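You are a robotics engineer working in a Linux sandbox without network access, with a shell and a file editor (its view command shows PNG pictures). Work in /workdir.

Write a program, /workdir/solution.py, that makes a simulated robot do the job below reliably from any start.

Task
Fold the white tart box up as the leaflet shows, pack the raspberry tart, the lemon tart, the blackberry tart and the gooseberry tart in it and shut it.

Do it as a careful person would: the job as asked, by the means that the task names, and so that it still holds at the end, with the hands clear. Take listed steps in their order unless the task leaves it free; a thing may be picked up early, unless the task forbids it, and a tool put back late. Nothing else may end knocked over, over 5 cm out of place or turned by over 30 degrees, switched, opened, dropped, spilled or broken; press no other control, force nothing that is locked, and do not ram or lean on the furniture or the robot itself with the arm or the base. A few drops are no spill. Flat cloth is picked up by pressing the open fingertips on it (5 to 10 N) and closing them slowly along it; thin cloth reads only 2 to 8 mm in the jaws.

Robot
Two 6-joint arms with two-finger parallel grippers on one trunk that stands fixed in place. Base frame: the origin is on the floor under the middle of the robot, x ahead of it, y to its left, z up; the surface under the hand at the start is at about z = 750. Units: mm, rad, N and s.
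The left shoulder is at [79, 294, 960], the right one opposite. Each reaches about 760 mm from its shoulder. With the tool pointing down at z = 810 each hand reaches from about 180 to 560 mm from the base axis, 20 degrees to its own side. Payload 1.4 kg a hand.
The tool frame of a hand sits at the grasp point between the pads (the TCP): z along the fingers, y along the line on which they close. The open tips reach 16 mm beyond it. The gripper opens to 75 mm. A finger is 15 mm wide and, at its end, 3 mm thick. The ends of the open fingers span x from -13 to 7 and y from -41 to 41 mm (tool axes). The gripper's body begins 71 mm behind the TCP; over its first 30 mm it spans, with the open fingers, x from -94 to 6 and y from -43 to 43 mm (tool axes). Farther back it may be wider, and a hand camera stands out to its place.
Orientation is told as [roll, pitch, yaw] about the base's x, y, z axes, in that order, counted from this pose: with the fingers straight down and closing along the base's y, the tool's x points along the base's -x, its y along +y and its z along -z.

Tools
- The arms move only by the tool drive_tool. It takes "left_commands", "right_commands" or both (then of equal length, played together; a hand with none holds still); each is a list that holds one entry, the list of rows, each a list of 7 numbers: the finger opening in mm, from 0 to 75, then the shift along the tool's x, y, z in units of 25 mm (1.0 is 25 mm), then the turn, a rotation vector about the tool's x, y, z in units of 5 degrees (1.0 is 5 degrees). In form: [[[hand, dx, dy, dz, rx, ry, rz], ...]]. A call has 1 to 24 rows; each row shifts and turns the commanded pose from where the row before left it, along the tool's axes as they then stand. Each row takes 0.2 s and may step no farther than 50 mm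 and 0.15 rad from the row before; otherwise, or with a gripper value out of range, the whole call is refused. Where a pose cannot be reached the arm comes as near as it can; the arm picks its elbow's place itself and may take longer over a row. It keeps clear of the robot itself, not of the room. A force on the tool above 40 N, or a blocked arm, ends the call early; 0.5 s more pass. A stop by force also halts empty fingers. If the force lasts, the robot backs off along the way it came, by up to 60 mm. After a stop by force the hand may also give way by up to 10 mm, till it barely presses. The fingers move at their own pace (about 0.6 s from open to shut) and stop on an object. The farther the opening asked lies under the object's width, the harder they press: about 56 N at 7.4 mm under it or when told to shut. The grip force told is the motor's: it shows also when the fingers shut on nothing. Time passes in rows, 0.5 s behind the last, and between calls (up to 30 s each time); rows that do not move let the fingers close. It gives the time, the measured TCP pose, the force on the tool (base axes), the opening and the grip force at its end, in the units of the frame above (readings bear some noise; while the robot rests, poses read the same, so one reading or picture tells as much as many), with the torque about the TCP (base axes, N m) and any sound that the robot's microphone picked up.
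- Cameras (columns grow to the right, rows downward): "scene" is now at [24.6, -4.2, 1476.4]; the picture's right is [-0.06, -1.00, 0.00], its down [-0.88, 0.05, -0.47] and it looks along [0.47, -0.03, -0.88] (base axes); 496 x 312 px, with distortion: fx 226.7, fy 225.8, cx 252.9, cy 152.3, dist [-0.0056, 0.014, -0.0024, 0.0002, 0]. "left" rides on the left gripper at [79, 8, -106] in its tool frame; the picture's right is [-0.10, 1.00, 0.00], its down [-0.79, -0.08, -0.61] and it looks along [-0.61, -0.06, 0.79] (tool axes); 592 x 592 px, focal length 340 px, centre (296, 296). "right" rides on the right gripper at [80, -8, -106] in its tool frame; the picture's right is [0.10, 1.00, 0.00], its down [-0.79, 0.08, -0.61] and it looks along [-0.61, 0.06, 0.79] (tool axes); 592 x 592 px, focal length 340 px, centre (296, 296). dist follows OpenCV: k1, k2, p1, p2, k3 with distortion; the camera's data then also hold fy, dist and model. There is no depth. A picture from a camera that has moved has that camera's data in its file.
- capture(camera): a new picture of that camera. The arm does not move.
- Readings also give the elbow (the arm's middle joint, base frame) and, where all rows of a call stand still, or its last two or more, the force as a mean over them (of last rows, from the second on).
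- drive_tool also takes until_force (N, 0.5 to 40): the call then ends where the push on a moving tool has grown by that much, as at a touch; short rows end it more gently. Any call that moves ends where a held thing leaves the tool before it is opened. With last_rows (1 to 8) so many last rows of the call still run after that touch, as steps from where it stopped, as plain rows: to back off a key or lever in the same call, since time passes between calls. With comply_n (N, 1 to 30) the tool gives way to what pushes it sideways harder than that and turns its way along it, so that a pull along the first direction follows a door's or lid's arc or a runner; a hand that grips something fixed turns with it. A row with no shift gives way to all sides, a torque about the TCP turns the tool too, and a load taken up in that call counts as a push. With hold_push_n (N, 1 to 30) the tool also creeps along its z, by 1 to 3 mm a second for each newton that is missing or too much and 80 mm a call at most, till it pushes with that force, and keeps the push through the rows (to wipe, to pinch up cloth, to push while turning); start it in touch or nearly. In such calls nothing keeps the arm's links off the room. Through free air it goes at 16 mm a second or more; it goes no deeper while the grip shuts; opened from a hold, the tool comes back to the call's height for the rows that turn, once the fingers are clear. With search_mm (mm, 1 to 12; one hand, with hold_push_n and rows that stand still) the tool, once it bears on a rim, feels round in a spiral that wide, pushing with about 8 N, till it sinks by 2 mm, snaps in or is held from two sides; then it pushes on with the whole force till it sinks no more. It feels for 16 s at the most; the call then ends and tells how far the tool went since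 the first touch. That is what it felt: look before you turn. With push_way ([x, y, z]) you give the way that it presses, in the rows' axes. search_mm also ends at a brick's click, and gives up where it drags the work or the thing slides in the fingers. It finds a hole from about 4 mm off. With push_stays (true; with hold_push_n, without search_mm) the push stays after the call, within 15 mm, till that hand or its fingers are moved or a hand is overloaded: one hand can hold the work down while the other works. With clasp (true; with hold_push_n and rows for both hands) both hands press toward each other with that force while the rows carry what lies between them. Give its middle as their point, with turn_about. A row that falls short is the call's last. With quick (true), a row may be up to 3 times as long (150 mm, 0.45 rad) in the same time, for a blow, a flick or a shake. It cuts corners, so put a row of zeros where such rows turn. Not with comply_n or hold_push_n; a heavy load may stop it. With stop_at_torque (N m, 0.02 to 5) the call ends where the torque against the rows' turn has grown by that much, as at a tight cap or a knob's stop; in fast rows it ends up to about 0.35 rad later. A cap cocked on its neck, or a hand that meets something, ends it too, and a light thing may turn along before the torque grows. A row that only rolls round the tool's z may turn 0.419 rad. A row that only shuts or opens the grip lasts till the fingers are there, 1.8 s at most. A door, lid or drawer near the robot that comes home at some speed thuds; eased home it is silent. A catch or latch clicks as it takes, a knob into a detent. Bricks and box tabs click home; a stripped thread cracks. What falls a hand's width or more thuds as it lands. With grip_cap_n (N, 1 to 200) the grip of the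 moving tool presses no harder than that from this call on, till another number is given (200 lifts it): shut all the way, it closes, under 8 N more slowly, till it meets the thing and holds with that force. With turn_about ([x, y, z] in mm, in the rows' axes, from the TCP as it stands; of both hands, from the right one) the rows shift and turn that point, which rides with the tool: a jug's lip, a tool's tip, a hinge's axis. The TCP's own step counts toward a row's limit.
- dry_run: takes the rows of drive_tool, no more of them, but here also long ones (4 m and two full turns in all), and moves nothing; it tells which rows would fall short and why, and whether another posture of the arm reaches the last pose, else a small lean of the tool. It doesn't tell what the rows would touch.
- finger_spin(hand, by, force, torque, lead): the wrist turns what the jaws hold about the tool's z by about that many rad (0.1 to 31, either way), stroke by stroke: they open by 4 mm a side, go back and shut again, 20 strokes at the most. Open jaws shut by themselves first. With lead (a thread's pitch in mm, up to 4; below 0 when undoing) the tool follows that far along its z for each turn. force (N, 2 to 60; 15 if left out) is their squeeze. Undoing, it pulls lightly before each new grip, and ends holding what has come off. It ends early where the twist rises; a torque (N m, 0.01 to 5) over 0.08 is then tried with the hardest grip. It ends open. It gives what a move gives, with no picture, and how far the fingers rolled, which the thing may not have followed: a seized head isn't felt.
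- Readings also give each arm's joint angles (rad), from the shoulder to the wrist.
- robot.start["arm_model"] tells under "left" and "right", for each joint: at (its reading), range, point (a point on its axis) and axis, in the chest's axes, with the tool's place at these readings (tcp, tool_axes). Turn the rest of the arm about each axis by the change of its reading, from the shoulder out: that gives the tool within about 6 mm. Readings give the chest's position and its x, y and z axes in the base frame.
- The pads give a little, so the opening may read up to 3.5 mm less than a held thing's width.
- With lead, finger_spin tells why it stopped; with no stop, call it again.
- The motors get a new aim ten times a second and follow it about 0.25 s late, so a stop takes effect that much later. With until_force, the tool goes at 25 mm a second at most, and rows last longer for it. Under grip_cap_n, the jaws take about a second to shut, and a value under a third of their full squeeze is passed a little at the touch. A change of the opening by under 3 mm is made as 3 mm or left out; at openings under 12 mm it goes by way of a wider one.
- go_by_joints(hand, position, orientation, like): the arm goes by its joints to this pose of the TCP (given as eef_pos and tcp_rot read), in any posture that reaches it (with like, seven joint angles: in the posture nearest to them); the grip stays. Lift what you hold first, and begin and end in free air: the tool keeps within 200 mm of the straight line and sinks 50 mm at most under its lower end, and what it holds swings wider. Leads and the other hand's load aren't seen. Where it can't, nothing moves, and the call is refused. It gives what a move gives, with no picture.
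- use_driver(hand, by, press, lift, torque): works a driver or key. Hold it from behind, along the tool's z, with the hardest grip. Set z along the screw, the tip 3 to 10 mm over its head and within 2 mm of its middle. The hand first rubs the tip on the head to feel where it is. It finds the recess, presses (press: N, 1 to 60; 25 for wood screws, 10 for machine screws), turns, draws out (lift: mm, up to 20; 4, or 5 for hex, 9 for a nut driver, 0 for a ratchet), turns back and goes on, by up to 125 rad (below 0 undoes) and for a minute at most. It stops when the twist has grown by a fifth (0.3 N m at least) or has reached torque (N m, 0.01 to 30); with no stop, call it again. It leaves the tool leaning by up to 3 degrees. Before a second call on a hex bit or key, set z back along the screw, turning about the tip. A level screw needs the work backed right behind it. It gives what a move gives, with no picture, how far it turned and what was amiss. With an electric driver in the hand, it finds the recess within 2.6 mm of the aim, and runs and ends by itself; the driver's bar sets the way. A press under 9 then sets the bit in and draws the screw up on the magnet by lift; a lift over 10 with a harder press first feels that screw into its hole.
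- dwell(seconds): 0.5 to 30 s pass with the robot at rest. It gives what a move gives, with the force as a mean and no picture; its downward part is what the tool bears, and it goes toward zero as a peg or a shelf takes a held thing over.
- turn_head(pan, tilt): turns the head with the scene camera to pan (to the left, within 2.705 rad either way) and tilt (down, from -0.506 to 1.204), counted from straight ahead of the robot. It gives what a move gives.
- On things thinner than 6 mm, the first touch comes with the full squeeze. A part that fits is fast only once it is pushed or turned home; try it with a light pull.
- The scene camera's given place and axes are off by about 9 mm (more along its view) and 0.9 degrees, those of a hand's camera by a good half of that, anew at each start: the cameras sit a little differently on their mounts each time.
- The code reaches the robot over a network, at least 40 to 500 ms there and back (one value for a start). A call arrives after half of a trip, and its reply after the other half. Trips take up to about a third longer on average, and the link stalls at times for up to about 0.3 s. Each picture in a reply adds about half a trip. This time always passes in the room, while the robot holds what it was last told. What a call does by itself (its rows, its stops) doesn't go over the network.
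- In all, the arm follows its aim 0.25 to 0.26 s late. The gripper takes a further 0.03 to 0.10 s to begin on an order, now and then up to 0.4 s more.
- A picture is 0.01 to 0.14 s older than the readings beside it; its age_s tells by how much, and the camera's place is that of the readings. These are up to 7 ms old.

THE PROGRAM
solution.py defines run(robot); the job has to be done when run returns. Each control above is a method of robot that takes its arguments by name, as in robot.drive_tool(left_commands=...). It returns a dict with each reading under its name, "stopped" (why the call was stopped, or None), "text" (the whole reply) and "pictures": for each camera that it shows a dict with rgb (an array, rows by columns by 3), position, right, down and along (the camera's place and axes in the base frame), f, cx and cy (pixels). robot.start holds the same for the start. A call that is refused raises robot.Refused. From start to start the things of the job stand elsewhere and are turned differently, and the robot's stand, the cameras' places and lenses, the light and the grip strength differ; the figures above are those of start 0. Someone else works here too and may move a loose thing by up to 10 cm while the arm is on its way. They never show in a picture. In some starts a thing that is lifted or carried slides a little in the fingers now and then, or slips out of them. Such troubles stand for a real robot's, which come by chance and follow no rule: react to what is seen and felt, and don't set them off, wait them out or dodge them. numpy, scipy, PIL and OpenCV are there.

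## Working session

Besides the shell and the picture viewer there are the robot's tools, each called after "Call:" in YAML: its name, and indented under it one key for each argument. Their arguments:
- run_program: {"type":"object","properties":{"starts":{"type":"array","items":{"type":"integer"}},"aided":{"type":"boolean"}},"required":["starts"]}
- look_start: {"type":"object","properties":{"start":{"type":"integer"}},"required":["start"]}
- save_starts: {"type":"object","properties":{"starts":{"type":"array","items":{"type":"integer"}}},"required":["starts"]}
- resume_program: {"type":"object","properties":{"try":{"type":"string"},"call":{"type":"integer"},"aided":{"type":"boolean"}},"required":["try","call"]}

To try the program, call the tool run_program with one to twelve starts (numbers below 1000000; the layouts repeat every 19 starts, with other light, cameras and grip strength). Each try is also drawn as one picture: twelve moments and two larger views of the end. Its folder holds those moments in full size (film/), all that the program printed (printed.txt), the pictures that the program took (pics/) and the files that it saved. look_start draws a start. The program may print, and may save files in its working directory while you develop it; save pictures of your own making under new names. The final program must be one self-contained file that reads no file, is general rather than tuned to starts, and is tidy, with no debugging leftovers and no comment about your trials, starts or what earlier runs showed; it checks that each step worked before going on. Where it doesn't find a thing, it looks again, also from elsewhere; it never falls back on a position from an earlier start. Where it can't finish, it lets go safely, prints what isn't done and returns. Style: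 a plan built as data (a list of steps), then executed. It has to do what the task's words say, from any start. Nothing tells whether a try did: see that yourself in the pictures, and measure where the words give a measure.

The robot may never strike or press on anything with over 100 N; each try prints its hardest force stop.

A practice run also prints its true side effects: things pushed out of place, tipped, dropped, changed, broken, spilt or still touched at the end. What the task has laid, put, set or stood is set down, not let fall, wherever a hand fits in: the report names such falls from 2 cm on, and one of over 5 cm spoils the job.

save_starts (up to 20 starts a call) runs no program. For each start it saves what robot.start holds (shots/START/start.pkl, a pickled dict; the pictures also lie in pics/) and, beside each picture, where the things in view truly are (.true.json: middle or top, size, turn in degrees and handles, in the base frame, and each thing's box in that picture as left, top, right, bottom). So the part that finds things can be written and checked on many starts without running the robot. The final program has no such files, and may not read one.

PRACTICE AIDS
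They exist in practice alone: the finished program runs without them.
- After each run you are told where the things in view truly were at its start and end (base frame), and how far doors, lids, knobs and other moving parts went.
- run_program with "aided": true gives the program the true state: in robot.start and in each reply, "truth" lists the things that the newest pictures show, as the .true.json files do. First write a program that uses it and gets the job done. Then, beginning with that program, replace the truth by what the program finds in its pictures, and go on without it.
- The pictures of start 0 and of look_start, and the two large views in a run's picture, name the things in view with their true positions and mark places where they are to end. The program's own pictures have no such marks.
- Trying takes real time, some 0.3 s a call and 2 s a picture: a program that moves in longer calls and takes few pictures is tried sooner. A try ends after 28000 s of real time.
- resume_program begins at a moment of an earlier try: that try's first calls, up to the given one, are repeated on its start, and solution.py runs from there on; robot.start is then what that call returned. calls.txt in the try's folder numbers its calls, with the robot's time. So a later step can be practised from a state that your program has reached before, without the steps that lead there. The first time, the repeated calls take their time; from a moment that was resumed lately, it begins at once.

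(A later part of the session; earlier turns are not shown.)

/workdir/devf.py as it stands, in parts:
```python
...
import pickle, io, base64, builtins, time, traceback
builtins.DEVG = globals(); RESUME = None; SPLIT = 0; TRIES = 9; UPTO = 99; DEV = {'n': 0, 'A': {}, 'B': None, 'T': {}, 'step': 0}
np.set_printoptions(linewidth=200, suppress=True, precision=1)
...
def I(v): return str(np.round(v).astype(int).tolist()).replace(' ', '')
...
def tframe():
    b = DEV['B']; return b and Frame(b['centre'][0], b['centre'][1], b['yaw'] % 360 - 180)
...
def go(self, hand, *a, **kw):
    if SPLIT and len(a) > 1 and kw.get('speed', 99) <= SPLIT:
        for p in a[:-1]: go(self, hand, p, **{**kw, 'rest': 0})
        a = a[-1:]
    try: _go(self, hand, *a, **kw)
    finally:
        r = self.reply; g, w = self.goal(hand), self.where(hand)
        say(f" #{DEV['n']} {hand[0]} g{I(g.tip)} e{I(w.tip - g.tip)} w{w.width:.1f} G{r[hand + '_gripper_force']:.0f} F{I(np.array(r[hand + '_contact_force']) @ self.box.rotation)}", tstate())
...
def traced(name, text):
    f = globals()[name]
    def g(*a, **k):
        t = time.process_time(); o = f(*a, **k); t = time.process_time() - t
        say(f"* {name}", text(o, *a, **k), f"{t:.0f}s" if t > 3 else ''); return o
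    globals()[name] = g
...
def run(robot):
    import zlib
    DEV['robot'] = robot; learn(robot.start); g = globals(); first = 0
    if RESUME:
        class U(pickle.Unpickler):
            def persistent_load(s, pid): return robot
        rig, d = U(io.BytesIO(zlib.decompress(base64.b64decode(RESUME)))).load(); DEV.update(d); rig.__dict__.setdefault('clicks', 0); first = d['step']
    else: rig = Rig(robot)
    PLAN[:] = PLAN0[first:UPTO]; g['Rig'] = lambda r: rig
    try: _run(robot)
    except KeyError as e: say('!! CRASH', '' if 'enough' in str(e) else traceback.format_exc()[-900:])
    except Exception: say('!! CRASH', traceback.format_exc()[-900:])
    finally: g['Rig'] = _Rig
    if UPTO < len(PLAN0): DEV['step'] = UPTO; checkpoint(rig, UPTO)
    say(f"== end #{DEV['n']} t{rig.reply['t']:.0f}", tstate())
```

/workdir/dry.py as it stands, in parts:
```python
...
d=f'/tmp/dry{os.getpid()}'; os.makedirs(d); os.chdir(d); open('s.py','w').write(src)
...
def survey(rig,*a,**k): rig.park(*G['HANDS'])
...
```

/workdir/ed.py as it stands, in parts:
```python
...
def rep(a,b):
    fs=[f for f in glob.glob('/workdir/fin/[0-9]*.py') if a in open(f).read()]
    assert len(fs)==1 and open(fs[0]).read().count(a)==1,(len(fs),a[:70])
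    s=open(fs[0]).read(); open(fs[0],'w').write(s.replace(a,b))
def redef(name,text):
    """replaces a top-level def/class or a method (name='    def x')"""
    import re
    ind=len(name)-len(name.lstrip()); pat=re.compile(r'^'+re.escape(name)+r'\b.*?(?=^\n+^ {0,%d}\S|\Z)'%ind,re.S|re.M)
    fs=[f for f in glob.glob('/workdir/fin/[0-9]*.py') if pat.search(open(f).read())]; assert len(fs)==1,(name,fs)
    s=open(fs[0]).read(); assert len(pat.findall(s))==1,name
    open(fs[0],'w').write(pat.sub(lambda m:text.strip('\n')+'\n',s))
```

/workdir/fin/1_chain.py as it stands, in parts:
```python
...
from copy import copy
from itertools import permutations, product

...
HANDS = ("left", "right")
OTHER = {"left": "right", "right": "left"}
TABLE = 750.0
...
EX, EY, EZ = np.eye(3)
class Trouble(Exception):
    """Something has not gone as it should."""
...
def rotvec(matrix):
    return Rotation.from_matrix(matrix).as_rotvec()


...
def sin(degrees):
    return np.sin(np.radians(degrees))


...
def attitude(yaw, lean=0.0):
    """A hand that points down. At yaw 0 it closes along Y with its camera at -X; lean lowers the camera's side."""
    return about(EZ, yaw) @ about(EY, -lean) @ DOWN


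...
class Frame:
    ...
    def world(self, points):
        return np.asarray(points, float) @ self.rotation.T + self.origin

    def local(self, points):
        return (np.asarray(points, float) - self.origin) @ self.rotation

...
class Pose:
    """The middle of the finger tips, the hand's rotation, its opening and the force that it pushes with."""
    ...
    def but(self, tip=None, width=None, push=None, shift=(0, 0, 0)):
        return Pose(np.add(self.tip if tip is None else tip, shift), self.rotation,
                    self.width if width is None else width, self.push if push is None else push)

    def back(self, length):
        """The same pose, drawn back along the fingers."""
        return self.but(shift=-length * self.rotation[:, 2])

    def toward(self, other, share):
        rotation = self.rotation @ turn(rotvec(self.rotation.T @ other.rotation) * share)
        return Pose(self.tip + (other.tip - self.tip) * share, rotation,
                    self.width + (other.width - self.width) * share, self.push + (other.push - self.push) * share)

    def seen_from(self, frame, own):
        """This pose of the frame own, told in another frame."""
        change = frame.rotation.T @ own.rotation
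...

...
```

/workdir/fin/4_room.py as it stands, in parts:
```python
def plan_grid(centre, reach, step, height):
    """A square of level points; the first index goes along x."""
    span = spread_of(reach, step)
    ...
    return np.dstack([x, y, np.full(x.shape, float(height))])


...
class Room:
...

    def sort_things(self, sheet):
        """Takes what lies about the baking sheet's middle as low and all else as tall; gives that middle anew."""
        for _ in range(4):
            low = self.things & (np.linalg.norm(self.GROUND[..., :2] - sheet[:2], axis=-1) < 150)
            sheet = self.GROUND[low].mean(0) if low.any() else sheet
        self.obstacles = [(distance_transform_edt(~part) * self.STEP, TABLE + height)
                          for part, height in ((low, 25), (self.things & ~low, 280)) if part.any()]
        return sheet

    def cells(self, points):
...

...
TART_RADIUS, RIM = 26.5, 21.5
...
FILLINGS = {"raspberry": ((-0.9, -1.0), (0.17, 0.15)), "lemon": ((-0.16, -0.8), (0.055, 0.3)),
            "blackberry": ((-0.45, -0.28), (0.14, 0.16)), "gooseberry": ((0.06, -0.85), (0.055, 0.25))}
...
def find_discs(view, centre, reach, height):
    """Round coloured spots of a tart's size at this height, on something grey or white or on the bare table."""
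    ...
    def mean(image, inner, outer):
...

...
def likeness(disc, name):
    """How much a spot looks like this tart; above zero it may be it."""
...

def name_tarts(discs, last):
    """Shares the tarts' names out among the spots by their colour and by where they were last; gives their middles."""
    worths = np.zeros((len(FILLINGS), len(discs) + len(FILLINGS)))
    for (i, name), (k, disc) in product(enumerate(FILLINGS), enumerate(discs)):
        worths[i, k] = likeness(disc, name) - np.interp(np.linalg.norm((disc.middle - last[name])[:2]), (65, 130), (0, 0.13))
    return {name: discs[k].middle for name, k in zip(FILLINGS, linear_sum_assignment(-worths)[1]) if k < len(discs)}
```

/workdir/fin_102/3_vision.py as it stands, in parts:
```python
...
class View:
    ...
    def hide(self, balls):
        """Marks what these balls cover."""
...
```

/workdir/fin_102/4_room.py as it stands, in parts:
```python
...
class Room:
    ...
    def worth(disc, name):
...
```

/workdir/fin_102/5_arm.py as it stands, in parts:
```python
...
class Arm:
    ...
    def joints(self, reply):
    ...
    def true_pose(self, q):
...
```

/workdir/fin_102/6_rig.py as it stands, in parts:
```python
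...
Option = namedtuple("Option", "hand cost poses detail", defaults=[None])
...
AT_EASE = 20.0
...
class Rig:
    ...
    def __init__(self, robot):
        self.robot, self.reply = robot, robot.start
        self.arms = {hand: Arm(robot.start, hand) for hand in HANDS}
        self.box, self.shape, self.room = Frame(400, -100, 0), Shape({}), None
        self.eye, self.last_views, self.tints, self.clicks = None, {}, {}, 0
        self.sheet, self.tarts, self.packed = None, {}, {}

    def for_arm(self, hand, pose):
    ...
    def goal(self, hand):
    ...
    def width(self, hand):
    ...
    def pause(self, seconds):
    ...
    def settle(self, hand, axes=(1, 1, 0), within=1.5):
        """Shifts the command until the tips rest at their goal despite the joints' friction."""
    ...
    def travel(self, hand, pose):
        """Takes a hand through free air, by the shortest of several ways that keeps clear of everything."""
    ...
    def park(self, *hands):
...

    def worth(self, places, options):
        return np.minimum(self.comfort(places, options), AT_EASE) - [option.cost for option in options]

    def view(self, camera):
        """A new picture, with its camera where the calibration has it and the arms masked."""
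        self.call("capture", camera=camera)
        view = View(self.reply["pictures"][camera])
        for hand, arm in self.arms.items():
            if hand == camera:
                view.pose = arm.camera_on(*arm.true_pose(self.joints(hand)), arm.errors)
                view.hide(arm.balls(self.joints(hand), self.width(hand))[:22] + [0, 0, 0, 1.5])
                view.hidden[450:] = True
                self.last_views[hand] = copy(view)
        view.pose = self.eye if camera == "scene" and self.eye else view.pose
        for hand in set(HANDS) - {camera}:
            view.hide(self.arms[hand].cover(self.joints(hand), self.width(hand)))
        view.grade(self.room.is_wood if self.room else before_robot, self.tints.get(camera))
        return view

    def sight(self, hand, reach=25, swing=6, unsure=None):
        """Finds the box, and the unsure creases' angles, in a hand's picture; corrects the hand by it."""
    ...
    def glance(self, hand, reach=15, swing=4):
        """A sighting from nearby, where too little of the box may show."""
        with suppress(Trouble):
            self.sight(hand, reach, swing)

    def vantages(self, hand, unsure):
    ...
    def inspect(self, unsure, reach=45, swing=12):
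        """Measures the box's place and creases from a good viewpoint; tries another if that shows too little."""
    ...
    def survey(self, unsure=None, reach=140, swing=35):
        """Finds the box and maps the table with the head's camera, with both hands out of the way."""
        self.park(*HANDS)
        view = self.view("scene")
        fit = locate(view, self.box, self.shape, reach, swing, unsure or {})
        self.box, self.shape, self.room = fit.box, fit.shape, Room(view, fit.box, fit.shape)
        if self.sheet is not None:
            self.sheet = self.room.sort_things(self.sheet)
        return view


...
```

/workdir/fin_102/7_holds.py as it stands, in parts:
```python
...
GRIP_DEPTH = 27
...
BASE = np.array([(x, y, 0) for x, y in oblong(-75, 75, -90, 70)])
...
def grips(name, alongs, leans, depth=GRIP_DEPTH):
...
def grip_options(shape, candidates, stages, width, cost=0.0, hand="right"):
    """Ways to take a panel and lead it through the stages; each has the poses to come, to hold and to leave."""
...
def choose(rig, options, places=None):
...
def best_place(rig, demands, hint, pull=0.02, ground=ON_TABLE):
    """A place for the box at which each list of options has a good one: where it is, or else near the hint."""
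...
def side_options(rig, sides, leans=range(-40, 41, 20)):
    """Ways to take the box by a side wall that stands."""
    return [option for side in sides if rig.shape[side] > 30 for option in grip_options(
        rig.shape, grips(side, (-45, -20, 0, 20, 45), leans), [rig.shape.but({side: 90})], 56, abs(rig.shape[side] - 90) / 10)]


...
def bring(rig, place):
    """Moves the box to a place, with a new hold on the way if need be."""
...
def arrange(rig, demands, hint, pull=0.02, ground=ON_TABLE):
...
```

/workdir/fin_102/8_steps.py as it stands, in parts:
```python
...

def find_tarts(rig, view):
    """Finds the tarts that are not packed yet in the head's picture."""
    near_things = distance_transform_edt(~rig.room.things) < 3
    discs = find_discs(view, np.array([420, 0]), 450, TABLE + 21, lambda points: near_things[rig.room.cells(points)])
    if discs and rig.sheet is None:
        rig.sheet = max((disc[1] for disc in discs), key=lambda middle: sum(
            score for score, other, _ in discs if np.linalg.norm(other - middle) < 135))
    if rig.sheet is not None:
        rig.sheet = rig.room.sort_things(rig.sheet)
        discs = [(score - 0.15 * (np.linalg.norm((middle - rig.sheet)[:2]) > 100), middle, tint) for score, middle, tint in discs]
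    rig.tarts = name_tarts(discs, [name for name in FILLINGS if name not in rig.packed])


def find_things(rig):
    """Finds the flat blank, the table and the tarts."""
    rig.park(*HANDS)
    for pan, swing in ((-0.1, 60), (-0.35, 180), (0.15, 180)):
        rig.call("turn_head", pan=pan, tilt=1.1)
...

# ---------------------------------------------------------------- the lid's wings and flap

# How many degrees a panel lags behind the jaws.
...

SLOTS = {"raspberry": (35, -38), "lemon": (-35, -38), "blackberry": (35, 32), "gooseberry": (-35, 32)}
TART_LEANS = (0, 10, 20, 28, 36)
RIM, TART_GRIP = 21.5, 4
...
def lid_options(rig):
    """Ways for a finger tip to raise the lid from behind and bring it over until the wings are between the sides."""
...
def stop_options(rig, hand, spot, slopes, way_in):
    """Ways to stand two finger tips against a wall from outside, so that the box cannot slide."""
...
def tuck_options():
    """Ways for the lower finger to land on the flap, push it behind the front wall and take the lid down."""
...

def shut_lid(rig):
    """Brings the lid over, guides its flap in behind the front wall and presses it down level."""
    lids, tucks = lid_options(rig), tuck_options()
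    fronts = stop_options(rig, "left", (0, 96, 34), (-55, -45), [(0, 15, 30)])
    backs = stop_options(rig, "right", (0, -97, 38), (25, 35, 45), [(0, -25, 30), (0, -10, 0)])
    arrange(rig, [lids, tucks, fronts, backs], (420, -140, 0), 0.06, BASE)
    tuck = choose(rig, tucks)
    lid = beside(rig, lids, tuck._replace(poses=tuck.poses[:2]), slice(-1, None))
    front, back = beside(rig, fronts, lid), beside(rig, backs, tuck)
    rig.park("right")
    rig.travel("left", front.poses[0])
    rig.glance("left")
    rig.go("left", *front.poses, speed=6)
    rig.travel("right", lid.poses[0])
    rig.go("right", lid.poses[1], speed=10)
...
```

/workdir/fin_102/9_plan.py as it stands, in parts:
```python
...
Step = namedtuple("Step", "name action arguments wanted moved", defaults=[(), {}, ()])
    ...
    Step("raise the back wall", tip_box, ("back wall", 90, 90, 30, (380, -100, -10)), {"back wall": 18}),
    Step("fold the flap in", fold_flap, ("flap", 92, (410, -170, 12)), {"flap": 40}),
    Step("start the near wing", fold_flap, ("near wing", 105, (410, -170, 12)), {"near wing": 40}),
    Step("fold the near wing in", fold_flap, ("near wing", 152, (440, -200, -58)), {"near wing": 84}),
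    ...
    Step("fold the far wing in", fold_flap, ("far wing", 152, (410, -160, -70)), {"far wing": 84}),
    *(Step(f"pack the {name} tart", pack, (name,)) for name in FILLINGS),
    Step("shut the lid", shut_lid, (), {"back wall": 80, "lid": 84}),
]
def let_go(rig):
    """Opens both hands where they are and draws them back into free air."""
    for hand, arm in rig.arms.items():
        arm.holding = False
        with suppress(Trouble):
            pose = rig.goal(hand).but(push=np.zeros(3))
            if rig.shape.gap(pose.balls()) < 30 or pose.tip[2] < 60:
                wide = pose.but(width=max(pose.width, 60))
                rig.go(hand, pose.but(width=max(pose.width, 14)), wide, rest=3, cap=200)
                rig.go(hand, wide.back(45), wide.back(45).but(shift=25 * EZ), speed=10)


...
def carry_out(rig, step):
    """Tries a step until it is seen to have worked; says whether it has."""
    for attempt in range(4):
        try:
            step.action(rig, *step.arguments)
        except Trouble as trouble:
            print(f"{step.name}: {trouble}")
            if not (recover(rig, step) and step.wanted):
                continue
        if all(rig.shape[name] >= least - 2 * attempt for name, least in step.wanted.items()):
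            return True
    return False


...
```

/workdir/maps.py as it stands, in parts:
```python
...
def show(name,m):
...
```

```bash
cd /workdir && python3 - <<'E'
from ed import *
rep("(65, 130), (0, 0.13))","(65, 130, 220), (0, 0.13, 0.35))")
rep("from itertools import permutations, product","from itertools import product")
redef("def find_tarts",'''def find_tarts(rig, view):
    """Finds the baking sheet and the tarts that are not packed yet in the head's picture."""
    discs = [disc for disc in find_discs(view, np.array([420, 0]), 450, TABLE + RIM)
             if rig.room.depth[rig.room.cells(disc.middle)] > -20]

    def tarts_round(middle):
        near = [disc for disc in discs if np.linalg.norm(disc.middle - middle) < 135]
        return sum(max(likeness(disc, name) for disc in near) for name in FILLINGS)

    if rig.sheet is None:
        if not discs:
            raise Trouble("there are no tarts to be seen")
        rig.sheet = rig.room.sort_things(max((disc.middle for disc in discs), key=tarts_round), [])
        rig.tarts = {}
    seen = name_tarts(discs, dict.fromkeys(FILLINGS, rig.sheet) | rig.all_tarts())
    rig.tarts |= {name: middle for name, middle in seen.items() if name not in rig.packed}
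''')
rep('''    def sort_things(self, sheet):
        """Takes what lies about the baking sheet's middle as low and all else as tall; gives that middle anew."""
        for _ in range(4):
            low = self.things & (np.linalg.norm(self.GROUND[..., :2] - sheet[:2], axis=-1) < 150)
            sheet = self.GROUND[low].mean(0) if low.any() else sheet
''','''    def sort_things(self, sheet, tarts):
        """Takes what lies about the baking sheet and the tarts as low and all else as tall; gives the sheet's middle."""
        def about_it(middle, reach):
            return self.things & (np.linalg.norm(self.GROUND[..., :2] - middle[:2], axis=-1) < reach)

        for _ in range(4):
            low = about_it(sheet, 150)
            sheet = self.GROUND[low].mean(0) if low.any() else sheet
        low = np.any([low] + [about_it(tart, 140) for tart in tarts if np.linalg.norm(tart - sheet) > 100], 0)
''')
rep("self.sheet = self.room.sort_things(self.sheet)","self.sheet = self.room.sort_things(self.sheet, self.tarts.values())")
rep('''        self.sheet, self.tarts, self.packed = None, {}, {}
''','''        self.sheet, self.tarts, self.packed, self.attempt = None, {}, {}, 0

    def all_tarts(self):
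        """Where the tarts were last seen, in the base frame; the packed ones go with the box."""
        return self.tarts | {name: self.box.world(middle) for name, middle in self.packed.items()}
''')
rep('''        return np.minimum(self.comfort(places, options), AT_EASE) - [option.cost for option in options]
''','''        """How good the options are at each place. A new attempt weighs them a little differently."""
        whims = [min(self.attempt, 2) * np.sin(99 * self.attempt * (option.poses[0].rotation @ [1, 2, 3]).sum()) ** 2
                 for option in options]
        return np.minimum(self.comfort(places, options), AT_EASE) - [option.cost for option in options] - 2 * np.array(whims)
''')
rep('''                view.hidden[450:] = True
''','''                view.hide(np.r_[self.arms[hand].true_pose(self.joints(hand))[0], 0.8 * self.width(hand) * arm.holding][None])
                view.hidden[450:] = True
''')
rep('''        """A sighting from nearby, where too little of the box may show."""
        with suppress(Trouble):
            self.sight(hand, reach, swing)
''','''        """A sighting from nearby, where too little of the box may show; says whether it has been of use."""
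        with suppress(Trouble):
            self.sight(hand, reach, swing)
            return True
        return False
''')
rep('''    return [option for side in sides if rig.shape[side] > 30 for option in grip_options(
        rig.shape, grips(side, (-45, -20, 0, 20, 45), leans), [rig.shape.but({side: 90})], 56, abs(rig.shape[side] - 90) / 10)]
''','''    depth, options = GRIP_DEPTH + 8 * bool(rig.packed), []
    for side in sides:
        if rig.shape[side] > 30:
            options += grip_options(rig.shape, grips(side, (-45, -20, 0, 20, 45), leans, depth),
                                    [rig.shape.but({side: 90})], 56, abs(rig.shape[side] - 90) / 10)
    return options
''')
s=open('fin/8_steps.py').read()
a,b=s.index('SLOTS = {'),s.index('# ---------------------------------------------------------------- the lid\n')
s=s[:a]+'''SLOTS = {"raspberry": (34, -36), "lemon": (-34, -36), "blackberry": (34, 32), "gooseberry": (-34, 32)}
TART_LEANS = (0, 10, 20, 28, 36)
TART_GRIP, OVER_WALL = 2.5, 67


def at_tart(middle, yaw, lean, width):
    """The fingers on both sides of a tart's rim."""
    rotation = attitude(yaw, lean)
    return Pose(np.r_[middle[:2], RIM] + rotation @ [3, 0, 10], rotation, width)


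def tart_options(rig, middle, others, width):
    """Ways to stand round a tart, clear of the card and of the other tarts; the details are the leans."""
    choices = list(product(range(0, 360, 15), TART_LEANS))
    poses = [at_tart(middle, yaw, lean, width) for yaw, lean in choices]
    balls = np.array([pose.balls() for pose in poses])
    gaps = np.minimum(rig.shape.gap(balls + [0, 0, 5, 0]), rig.shape.gap(balls + [0, 0, 25, 0]))
    for other in others:
        beside_it = np.maximum(np.linalg.norm(balls[..., :2] - other[:2], axis=-1) - TART_RADIUS, 0)
        gaps = np.minimum(gaps, (np.hypot(beside_it, np.maximum(balls[..., 2] - RIM - 2, 0)) - balls[..., 3]).min(-1))
    return [Option(hand, max(0, 9 - gap) + lean / 10, [pose.but(shift=OVER_WALL * EZ), pose], lean)
            for (_, lean), pose, gap in zip(choices, poses, gaps) for hand in HANDS if gap > -1]


def pick_options(rig, name):
    """Ways to take a tart where it is, each with all that speaks against it."""
    tarts = {other: rig.box.local(middle) for other, middle in rig.all_tarts().items()}
    middle = tarts.pop(name)
    options = tart_options(rig, middle, tarts.values(), 74) or tart_options(rig, middle, tarts.values(), 62)
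    if not options:
        raise Trouble(f"there is no room round the {name} tart")
    outward = middle - rig.box.local(rig.sheet)
    outward /= np.linalg.norm(outward[:2])
    high = rig.comfort([rig.box], [option._replace(poses=option.poses[:1]) for option in options], 5)[0]
    comfort = np.minimum(high, rig.comfort([rig.box], options, -30)[0])
    return [option._replace(cost=option.cost + AT_EASE - min(room, AT_EASE)
                            + 6 * abs(np.prod(outward @ option.poses[1].rotation @ [[0, 1], [1, 0], [0, 0]])))
            for option, room in zip(options, comfort)]


def place_options(rig, name, picks):
    """Ways to set a tart in its place, each burdened with the best way to take it with that hand and lean."""
    others = [rig.packed.get(other, np.r_[SLOTS[other], RIM]) for other in SLOTS
              if other in rig.packed or list(SLOTS).index(other) < list(SLOTS).index(name)]
    shifts = plan_grid((0, 0), 8, 2, RIM).reshape(-1, 3)
    spots = shifts + np.r_[SLOTS[name], 0]
    crowding = sum(np.maximum(0, 66 - np.linalg.norm(spots - other, axis=1)) ** 2 for other in others)
    spot = spots[(crowding + 0.4 * (shifts ** 2).sum(1)).argmin()]
    burden = {(option.hand, option.detail): option.cost for option in sorted(picks, key=lambda option: -option.cost)}
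    return [option._replace(cost=option.cost + burden[option.hand, option.detail])
            for option in tart_options(rig, spot, others, 62) if burden.get((option.hand, option.detail), np.inf) < 30]


def route(pick, place):
    """The way of a tart: low over the table, and just over the wall near the box."""
    poses = [pick.toward(place, share) for share in np.linspace(0, 1, 12)]
    return [pose.but(width=0, shift=EZ * np.interp(np.abs(pose.tip[:2]).max(), (140, 180), (OVER_WALL, 34)))
            for pose in poses]


def best_route(rig, name):
    picks = pick_options(rig, name)
    places = place_options(rig, name, picks)
    if not places:
        raise Trouble(f"the {name} tart is out of reach")
    options = []
    for i in np.argsort(-rig.worth([rig.box], places)[0])[:12]:
        place = places[i]
        alike = sorted((pick for pick in picks if (pick.hand, pick.detail) == (place.hand, place.detail)),
                       key=lambda pick: pick.cost)[:8]
        for pick in alike:
            way = route(pick.poses[1], place.poses[1])
            turning = np.linalg.norm(rotvec(way[0].rotation.T @ way[-1].rotation))
            gap = rig.shape.gap(np.array([pose.but(width=55).balls() for pose in way])).min()
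            options.append(Option(place.hand, place.cost + pick.cost - alike[0].cost + turning + 2 * max(0, 12 - gap),
                                  way + place.poses[1:], (pick.poses[1], place.poses[1])))
    return options[rig.worth([rig.box], options, -20)[0].argmax()]


def spot_tarts(rig, hand, near):
    """The tarts that a hand's camera sees about this point, in the box frame as that hand has it."""
    view, offset = rig.view(hand), rig.arms[hand].offset
    discs = find_discs(view, rig.box.world(near) - offset, 130, TABLE + RIM - offset[2])
    seen = name_tarts(discs, {name: middle - offset for name, middle in rig.all_tarts().items()})
    return {name: rig.box.local(middle + offset) for name, middle in seen.items()}


def follow_tart(rig, hand, name):
    """Looks at a tart from above; says how far it is from where it was thought to be."""
    middle = rig.box.local(rig.tarts[name])
    seen = spot_tarts(rig, hand, middle).get(name)
    if seen is None:
        raise Trouble(f"the {name} tart is not where it should be")
    rig.tarts[name] = rig.box.world(seen)
    if np.abs(seen[:2] - SLOTS[name]).max() < 12:
        rig.packed[name] = seen
    return (seen - middle) * [1, 1, 0]


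def make_ready(rig):
    """Slides the box to where the tarts can be set in and, if one place serves for both, the lid be shut."""
    find_tarts(rig, rig.survey())
    demands = [place_options(rig, name, pick_options(rig, name)) for name in FILLINGS if name not in rig.packed]
    demands = [options for options in demands if options]
    place = best_place(rig, demands + lid_demands(rig), SHUTTING_PLACE, 0.03, BASE)
    if min(rig.worth([place], options).max() for options in demands) < 5:
        place = best_place(rig, demands, SHUTTING_PLACE, 0.02, BASE)
    bring(rig, place)


def pack(rig, name):
    """Takes a tart gently by its rim and sets it in its place in the box."""
    rig.tarts[name] = rig.all_tarts()[name]
    rig.packed.pop(name, None)
    find_tarts(rig, rig.survey())
    rig.inspect({})
    hand, _, _, (pick, place) = best_route(rig, name)
    rig.park(OTHER[hand])
    rig.travel(hand, pick.but(shift=(OVER_WALL + 15) * EZ))
    for height, most in ((50, 25), (24, 12)):
        shift = follow_tart(rig, hand, name)
        if name in rig.packed:
            return
        if np.linalg.norm(shift) > most:
            raise Trouble(f"the {name} tart has moved")
        pick = pick.but(shift=shift)
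        rig.go(hand, pick.but(shift=height * EZ), speed=10, rest=1)
    rig.settle(hand, within=3)
    rig.go(hand, pick, speed=6, rest=1)
    rig.go(hand, pick.but(width=pick.width - 6), rest=1, cap=TART_GRIP)
    rig.go(hand, pick.but(width=0), rest=14)
    if not 36 < rig.width(hand) < 55:
        raise Trouble(f"the {name} tart is not in the jaws")
    carry_tart(rig, hand, name, pick, place)
    follow_tart(rig, hand, name)
    if name not in rig.packed:
        raise Trouble(f"the {name} tart is not in its place")


def carry_tart(rig, hand, name, pick, place):
    """Takes the tart in the jaws to the box; if that goes wrong while it is still held, it is put back."""
    arm, way, box = rig.arms[hand], route(pick, place), rig.box
    arm.holding = True
    try:
        rig.go(hand, way[0], speed=7)
        rig.go(hand, *way, speed=16, spin=5, rest=1)
        if not rig.glance(hand):
            rig.go(hand, way[-1].but(shift=55 * EZ), speed=12, rest=1)
            rig.sight(hand, 110, 25)
            rig.go(hand, way[-1].but(shift=55 * EZ), way[-1], speed=12)
        set_down(rig, hand, place)
    except Trouble:
        rig.pause(2)
        if arm.holding and rig.width(hand) > 36:
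            way = [pose.seen_from(rig.box, box) for pose in way]
            reached = np.argmin([np.linalg.norm(pose.tip - rig.goal(hand).tip) for pose in way])
            rig.go(hand, *way[reached::-1], speed=16, spin=5)
            set_down(rig, hand, pick.seen_from(rig.box, box))
        raise
    finally:
        rig.tarts[name] = rig.box.world(np.r_[rig.goal(hand).tip[:2], RIM])


def set_down(rig, hand, pose):
    """Lowers the tart in the jaws to this pose, lets it go and rises."""
    held = pose.but(width=0)
    rig.go(hand, held.but(shift=(rig.goal(hand).tip[2] - pose.tip[2]) * EZ), held.but(shift=30 * EZ), speed=8, rest=1)
    rig.settle(hand, within=4)
    rig.go(hand, held.but(shift=8 * EZ), speed=6)
    rig.arms[hand].holding = False
    rig.go(hand, held, speed=3, rest=2)
    rig.go(hand, pose.but(width=62), rest=8)
    rig.go(hand, pose.but(width=62, shift=(OVER_WALL + 15) * EZ), speed=10, rest=1, cap=200)


def check_tarts(rig):
    """Looks into the box once more; a tart that is not seen in its place is seen to."""
    rig.inspect({})
    lookouts = [Option(hand, lean / 10, [at_tart(np.zeros(2), yaw, lean, 75).but(shift=130 * EZ)])
                for hand, yaw, lean in product(HANDS, range(0, 360, 30), TART_LEANS)]
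    hand, _, (pose,), _ = choose(rig, [option for option in lookouts if rig.shape.gap(option.poses[0].balls()) > 25])
    rig.park(OTHER[hand])
    rig.travel(hand, pose)
    seen = spot_tarts(rig, hand, np.zeros(3))
    for name in FILLINGS:
        if name not in seen or np.abs(seen[name][:2] - SLOTS[name]).max() > 20:
            pack(rig, name)


'''+s[b:]
open('fin/8_steps.py','w').write(s)
rep('''    def worth(self, places, options):''','''    def worth(self, places, options, margin=15):''')
rep('''        return np.minimum(self.comfort(places, options), AT_EASE) - [option.cost for option in options] - 2 * np.array(whims)
''','''        costs = np.array([option.cost for option in options]) + 2 * np.array(whims)
        return np.minimum(self.comfort(places, options, margin), AT_EASE) - costs
''')
rep('''def shut_lid(rig):
    """Brings the lid over, guides its flap in behind the front wall and presses it down level."""
    lids, tucks = lid_options(rig), tuck_options()
    fronts = stop_options(rig, "left", (0, 96, 34), (-55, -45), [(0, 15, 30)])
    backs = stop_options(rig, "right", (0, -97, 38), (25, 35, 45), [(0, -25, 30), (0, -10, 0)])
    arrange(rig, [lids, tucks, fronts, backs], (420, -140, 0), 0.06, BASE)
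''','''def lid_demands(rig):
    return [lid_options(rig), tuck_options(), stop_options(rig, "left", (0, 96, 34), (-55, -45), [(0, 15, 30)]),
            stop_options(rig, "right", (0, -97, 38), (25, 35, 45), [(0, -25, 30), (0, -10, 0)])]


def shut_lid(rig):
    """Brings the lid over, guides its flap in behind the front wall and presses it down level."""
    lids, tucks, fronts, backs = demands = lid_demands(rig)
    if min(rig.worth([rig.box], options).max() for options in demands) < 5:
        arrange(rig, demands, SHUTTING_PLACE, 0.06, BASE)
''')
rep('''TART_GRIP, OVER_WALL = 2.5, 67
''','''TART_GRIP, OVER_WALL, SHUTTING_PLACE = 2.5, 67, (410, -130, 0)
''')
rep('''    Step("fold the flap in", fold_flap, ("flap", 92, (410, -170, 12)), {"flap": 40}),
''','')
rep('''    *(Step(f"pack the {name} tart", pack, (name,)) for name in FILLINGS),
''','''    Step("fold the flap in", fold_flap, ("flap", 96, SHUTTING_PLACE), {"flap": 44}),
    Step("set the box ready", make_ready),
    *(Step(f"pack the {name} tart", pack, (name,)) for name in FILLINGS),
    Step("see that all four are in", check_tarts),
''')
rep('''                wide = pose.but(width=max(pose.width, 60))
                rig.go(hand, pose.but(width=max(pose.width, 14)), wide, rest=3, cap=200)
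''','''                wide = pose.but(width=max(rig.width(hand) + 14, 60))
                rig.go(hand, pose.but(width=rig.width(hand) + 14), wide, rest=3, cap=200)
''')
rep('''    for attempt in range(4):
        try:''','''    for attempt in range(5):
        rig.attempt = attempt
        try:''')
s=open('devf.py').read()
import re
s=re.sub(r"traced\('spot_tart'.*\n", """traced('spot_tarts', lambda o, rig, hand, near: ' '.join(f"{k[0]}{I(p[:2])}" + (f"/{I(tframe().local(DEV['T'][k]['centre']))}" if k in DEV['T'] else '') for k, p in o.items()))\n""", s)
s=s.replace("rig.__dict__.setdefault('clicks', 0); first = d['step']","rig.__dict__.setdefault('attempt', 0); first = d['step'] if FIRST is None else FIRST").replace("RESUME = None;","RESUME = FIRST = None;")
open('devf.py','w').write(s)
E
cat b.py; cat dry.py
```

```text
"""b.py [final] [upto=N] [RUN STEP]: builds solution.py from fin/ (+ dev hooks, + checkpoint)"""
import sys,glob,base64
A=sys.argv[1:]; s='\n\n'.join(open(f).read() for f in sorted(glob.glob('fin/[0-9]*.py')))
if 'final' not in A:
    s+='\n\n'+open('devf.py').read()
    for a in [a for a in A if '=' in a]: s+="\n"+a.upper()+"\n"; A.remove(a)
    if A:
        f=sorted(glob.glob('runs/'+A[0].replace('/','_start')+('' if '/' in A[0] else '*')+f'/ck_{int(A[1]):02d}_*.pkl'))[-1]; print(f)
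        s+=f"\nRESUME={base64.b64encode(open(f,'rb').read())!r}\n"
open('solution.py','w').write(s); compile(s,'s','exec')
"""dry.py RUN STEP [upto]: plays the plan from a checkpoint on an ideal robot with ideal sight (planner check)"""
import sys,os,glob,pickle,base64,time,numpy as np,types
from scipy.spatial.transform import Rotation as R
run,step=sys.argv[1],int(sys.argv[2]); ck=None if run[0]=='L' else sorted(glob.glob('/workdir/runs/'+run.replace('/','_start')+('' if '/' in run else '*')+f'/ck_{step:02d}_*.pkl'))[-1]
src='\n\n'.join(open(f).read() for f in sorted(glob.glob('/workdir/fin/[0-9]*.py')))+'\n\n'+open('/workdir/devf.py').read()
d=f'/tmp/dry{os.getpid()}'; os.makedirs(d); os.chdir(d); open('s.py','w').write(src)
G={'__name__':'sol'}; exec(compile(src,d+'/s.py','exec'),G); G['RESUME']=ck and base64.b64encode(open(ck,'rb').read()); G['UPTO']=int(sys.argv[3]) if len(sys.argv)>3 else 99
G['checkpoint']=lambda *a:None; G['dump']=lambda o:None; G['tstate']=lambda:''; G['_print']=lambda *a,**k:print(*a,**k) if 'file' in k else None
import re
def bad(l):
    if l.startswith('=='): S['step']=l.split()[1]; return False
    m=re.search(r'comfort(-?\d+) cost(-?\d+)',l); g=re.search(r'gap(-?\d+)',l); w=re.search(r'worth\[(.*)\] space(-?\d+)',l)
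    b=l[0]=='!' or l[0]==' ' or (m and (int(m[1])<7 or int(m[2])>11)) or (g and int(g[1])<31) or (w and (min(map(int,w[1].split(',')))<5 or int(w[2])<8))
    if b: print(S['step'],re.sub(r' [zx]\[.*?\]| hint\(.*?\)','',l.strip())[:110])
    return False
S={}; Rig=G['_Rig']
def call(rig,control,**k):
    S['rig']=rig; r=rig.reply=dict(rig.reply); r['text']=''; r['stopped']=None; G['DEV']['n']+=1; r['t']+=0.8+k.get('seconds',0)
    rig.clicks=2
    for h in G['HANDS']:
        for row in k.get(h+'_commands',[[]])[0]:
            assert np.linalg.norm(row[1:4])*25<=50 and np.linalg.norm(row[4:])*np.radians(5)<=.15,row
            r['t']+=.2; r[h+'_width']=max(row[0],52 if rig.arms[h].cap==4 else 2.5 if rig.arms[h].cap>30 else 65); r[h+'_gripper_force']=53
_go=G['_go']
def go(rig,h,*a,**k):
    _go(rig,h,*a,**k); arm=rig.arms[h]; r=rig.reply; q=np.array(r[h+'_joint angles']); q[G['Chain'].JOINTS]=arm.q
    p,m=arm.chain.forward(arm.q)[:2]; r[h+'_joint angles']=q; r[h+'_eef_pos']=p; r[h+'_tcp_rot']=R.from_matrix(m@G['DOWN']).as_euler('xyz')
    o=rig.arms[G['OTHER'][h]]; b=arm.balls(arm.q,arm.goal.width); g=G['gap_between'](b,o.balls(o.q,o.goal.width)); room=np.degrees(arm.chain.room(arm.q)); bg=G['body_gap'](b[:-7]); rg=rig.room.gap(b)
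    if g<25 or room<1.5 or bg<28 or (rg<5 and G['DEV']['step'] not in range(13,17)): G['say'](f"! tight {h} arms{g:.0f} joints{room:.1f} body{bg:.0f} things{rg:.0f} at{G['I'](rig.goal(h).tip)}")
G['_go']=go; Rig.call=call
Rig.sight=lambda *a,**k:None
def survey(rig,*a,**k): rig.park(*G['HANDS'])
Rig.survey=survey
G['find_tarts']=lambda rig,v:rig.tarts.update() or [rig.tarts.pop(n,None) for n in rig.packed]
G['spot_tart']=lambda rig,h,n,near,reach:near
start={}
if not ck:
    import json
    n=run[1:]; start=pickle.load(open(f'/workdir/shots/{n}/start.pkl','rb')); T={t['name']:t for cam in ('right','left','scene') for t in json.load(open(f'/workdir/shots/{n}/pics/000_{cam}.true.json'))['things']}
    def setup(rig):
        b=T['white tart box']; rig.box=G['Frame'](*b['centre'][:2],b['yaw']%360-180); G['dump']=lambda o:None
        for h in G['HANDS']: rig.view(h)
        v=rig.view('scene'); room=rig.room=G['Room'](v,rig.box,rig.shape); sh=T['small baking sheet']; rig.sheet=np.array(sh['centre'],float)
        room.things|=np.abs(G['Frame'](*sh['centre'][:2],sh['yaw']).local(room.GROUND)[...,:2]).max(-1)<88; room.bare&=~room.things; room.sort_things(rig.sheet)
        rig.tarts={k:np.array(T[k+' tart']['centre'],float) for k in G['FILLINGS'] if k+' tart' in T}; rig.park(*G['HANDS'])
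    G['PLAN0'][:2]=[G['Step']('setup',setup),G['Step']('nothing',lambda r:None)]
t=time.time(); G['run'](types.SimpleNamespace(start=start)); 
print(''.join(l[:int(os.environ.get('W',150))].rstrip()+'\n' for l in open('log.txt') if not l.startswith(' #') and (not os.environ.get('Q') or bad(l))),'cpu',round(time.time()-t)); os.system(f'rm -r {d}')
```

```bash
cd /workdir && python3 - <<'E'
s=open('dry.py').read()
s=s.replace("52 if rig.arms[h].cap==4","45 if rig.arms[h].cap==2.5")
s=s.replace("G['find_tarts']=lambda rig,v:rig.tarts.update() or [rig.tarts.pop(n,None) for n in rig.packed]","G['find_tarts']=lambda rig,v:None")
s=s.replace("G['spot_tart']=lambda rig,h,n,near,reach:near","G['spot_tarts']=lambda rig,h,near:{k:rig.box.local(p) for k,p in rig.all_tarts().items()}\nG['FIRST']=int(os.environ['F']) if 'F' in os.environ else None")
s=s.replace("not in range(13,17)","not in range(14,19)").replace("room.sort_things(rig.sheet)","room.sort_things(rig.sheet,[])")
open('dry.py','w').write(s)
E
F=12 W=135 python3 dry.py 095/3 13
```

```text
== 12 fold the flap in #332 t923
* best_place [454,-215,-65]->[395,-130,0] hint(410, -130, 0) worth[20] space60
* choose right comfort45 cost0 far side al0 lean0 f1
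* choose right comfort21 cost0 flap al0 lean0 f1
== 13 set the box ready #348 t973
* best_place [395,-130,0]->[395,-130,0] hint(410, -130, 0) worth[14,16,16,19,20,20,20,20] space60
== 14 pack the raspberry tart #349 t976
* best_route left comfort4 cost6 z[33,-33,-88] x[-62,62,-47] at[35,-37,11]
== 15 pack the lemon tart #365 t1018
* best_route left comfort4 cost5 z[30,-17,-94] x[-81,47,-34] at[-33,-36,11]
== 16 pack the blackberry tart #383 t1067
* best_route left comfort4 cost5 z[24,-24,-94] x[-66,66,-34] at[34,32,11]
== 17 pack the gooseberry tart #401 t1114
* best_route left comfort5 cost2 z[0,0,-100] x[-50,-87,0] at[-36,29,12]
== 18 see that all four are in #418 t1160
* choose right comfort43 cost0 z[0,0,-100] x[-100,0,0] at[-3,0,142]
== 19 shut the lid #422 t1174
* choose left comfort59 cost0 z[0,-42,-91] x[-100,0,0] at[0,60,115]
* beside right comfort31 cost0 z[64,45,-62] x[-54,84,5] at[0,16,109] gap34
* beside left comfort59 cost0 z[0,-82,-57] x[0,57,-82] at[0,96,34] gap91
* beside right comfort60 cost0 z[0,42,-91] x[0,-91,-42] at[0,-97,38] gap80
! travel gap right 9
!! The box is folded, packed and shut.
== end #452 t1259
 cpu 7
```

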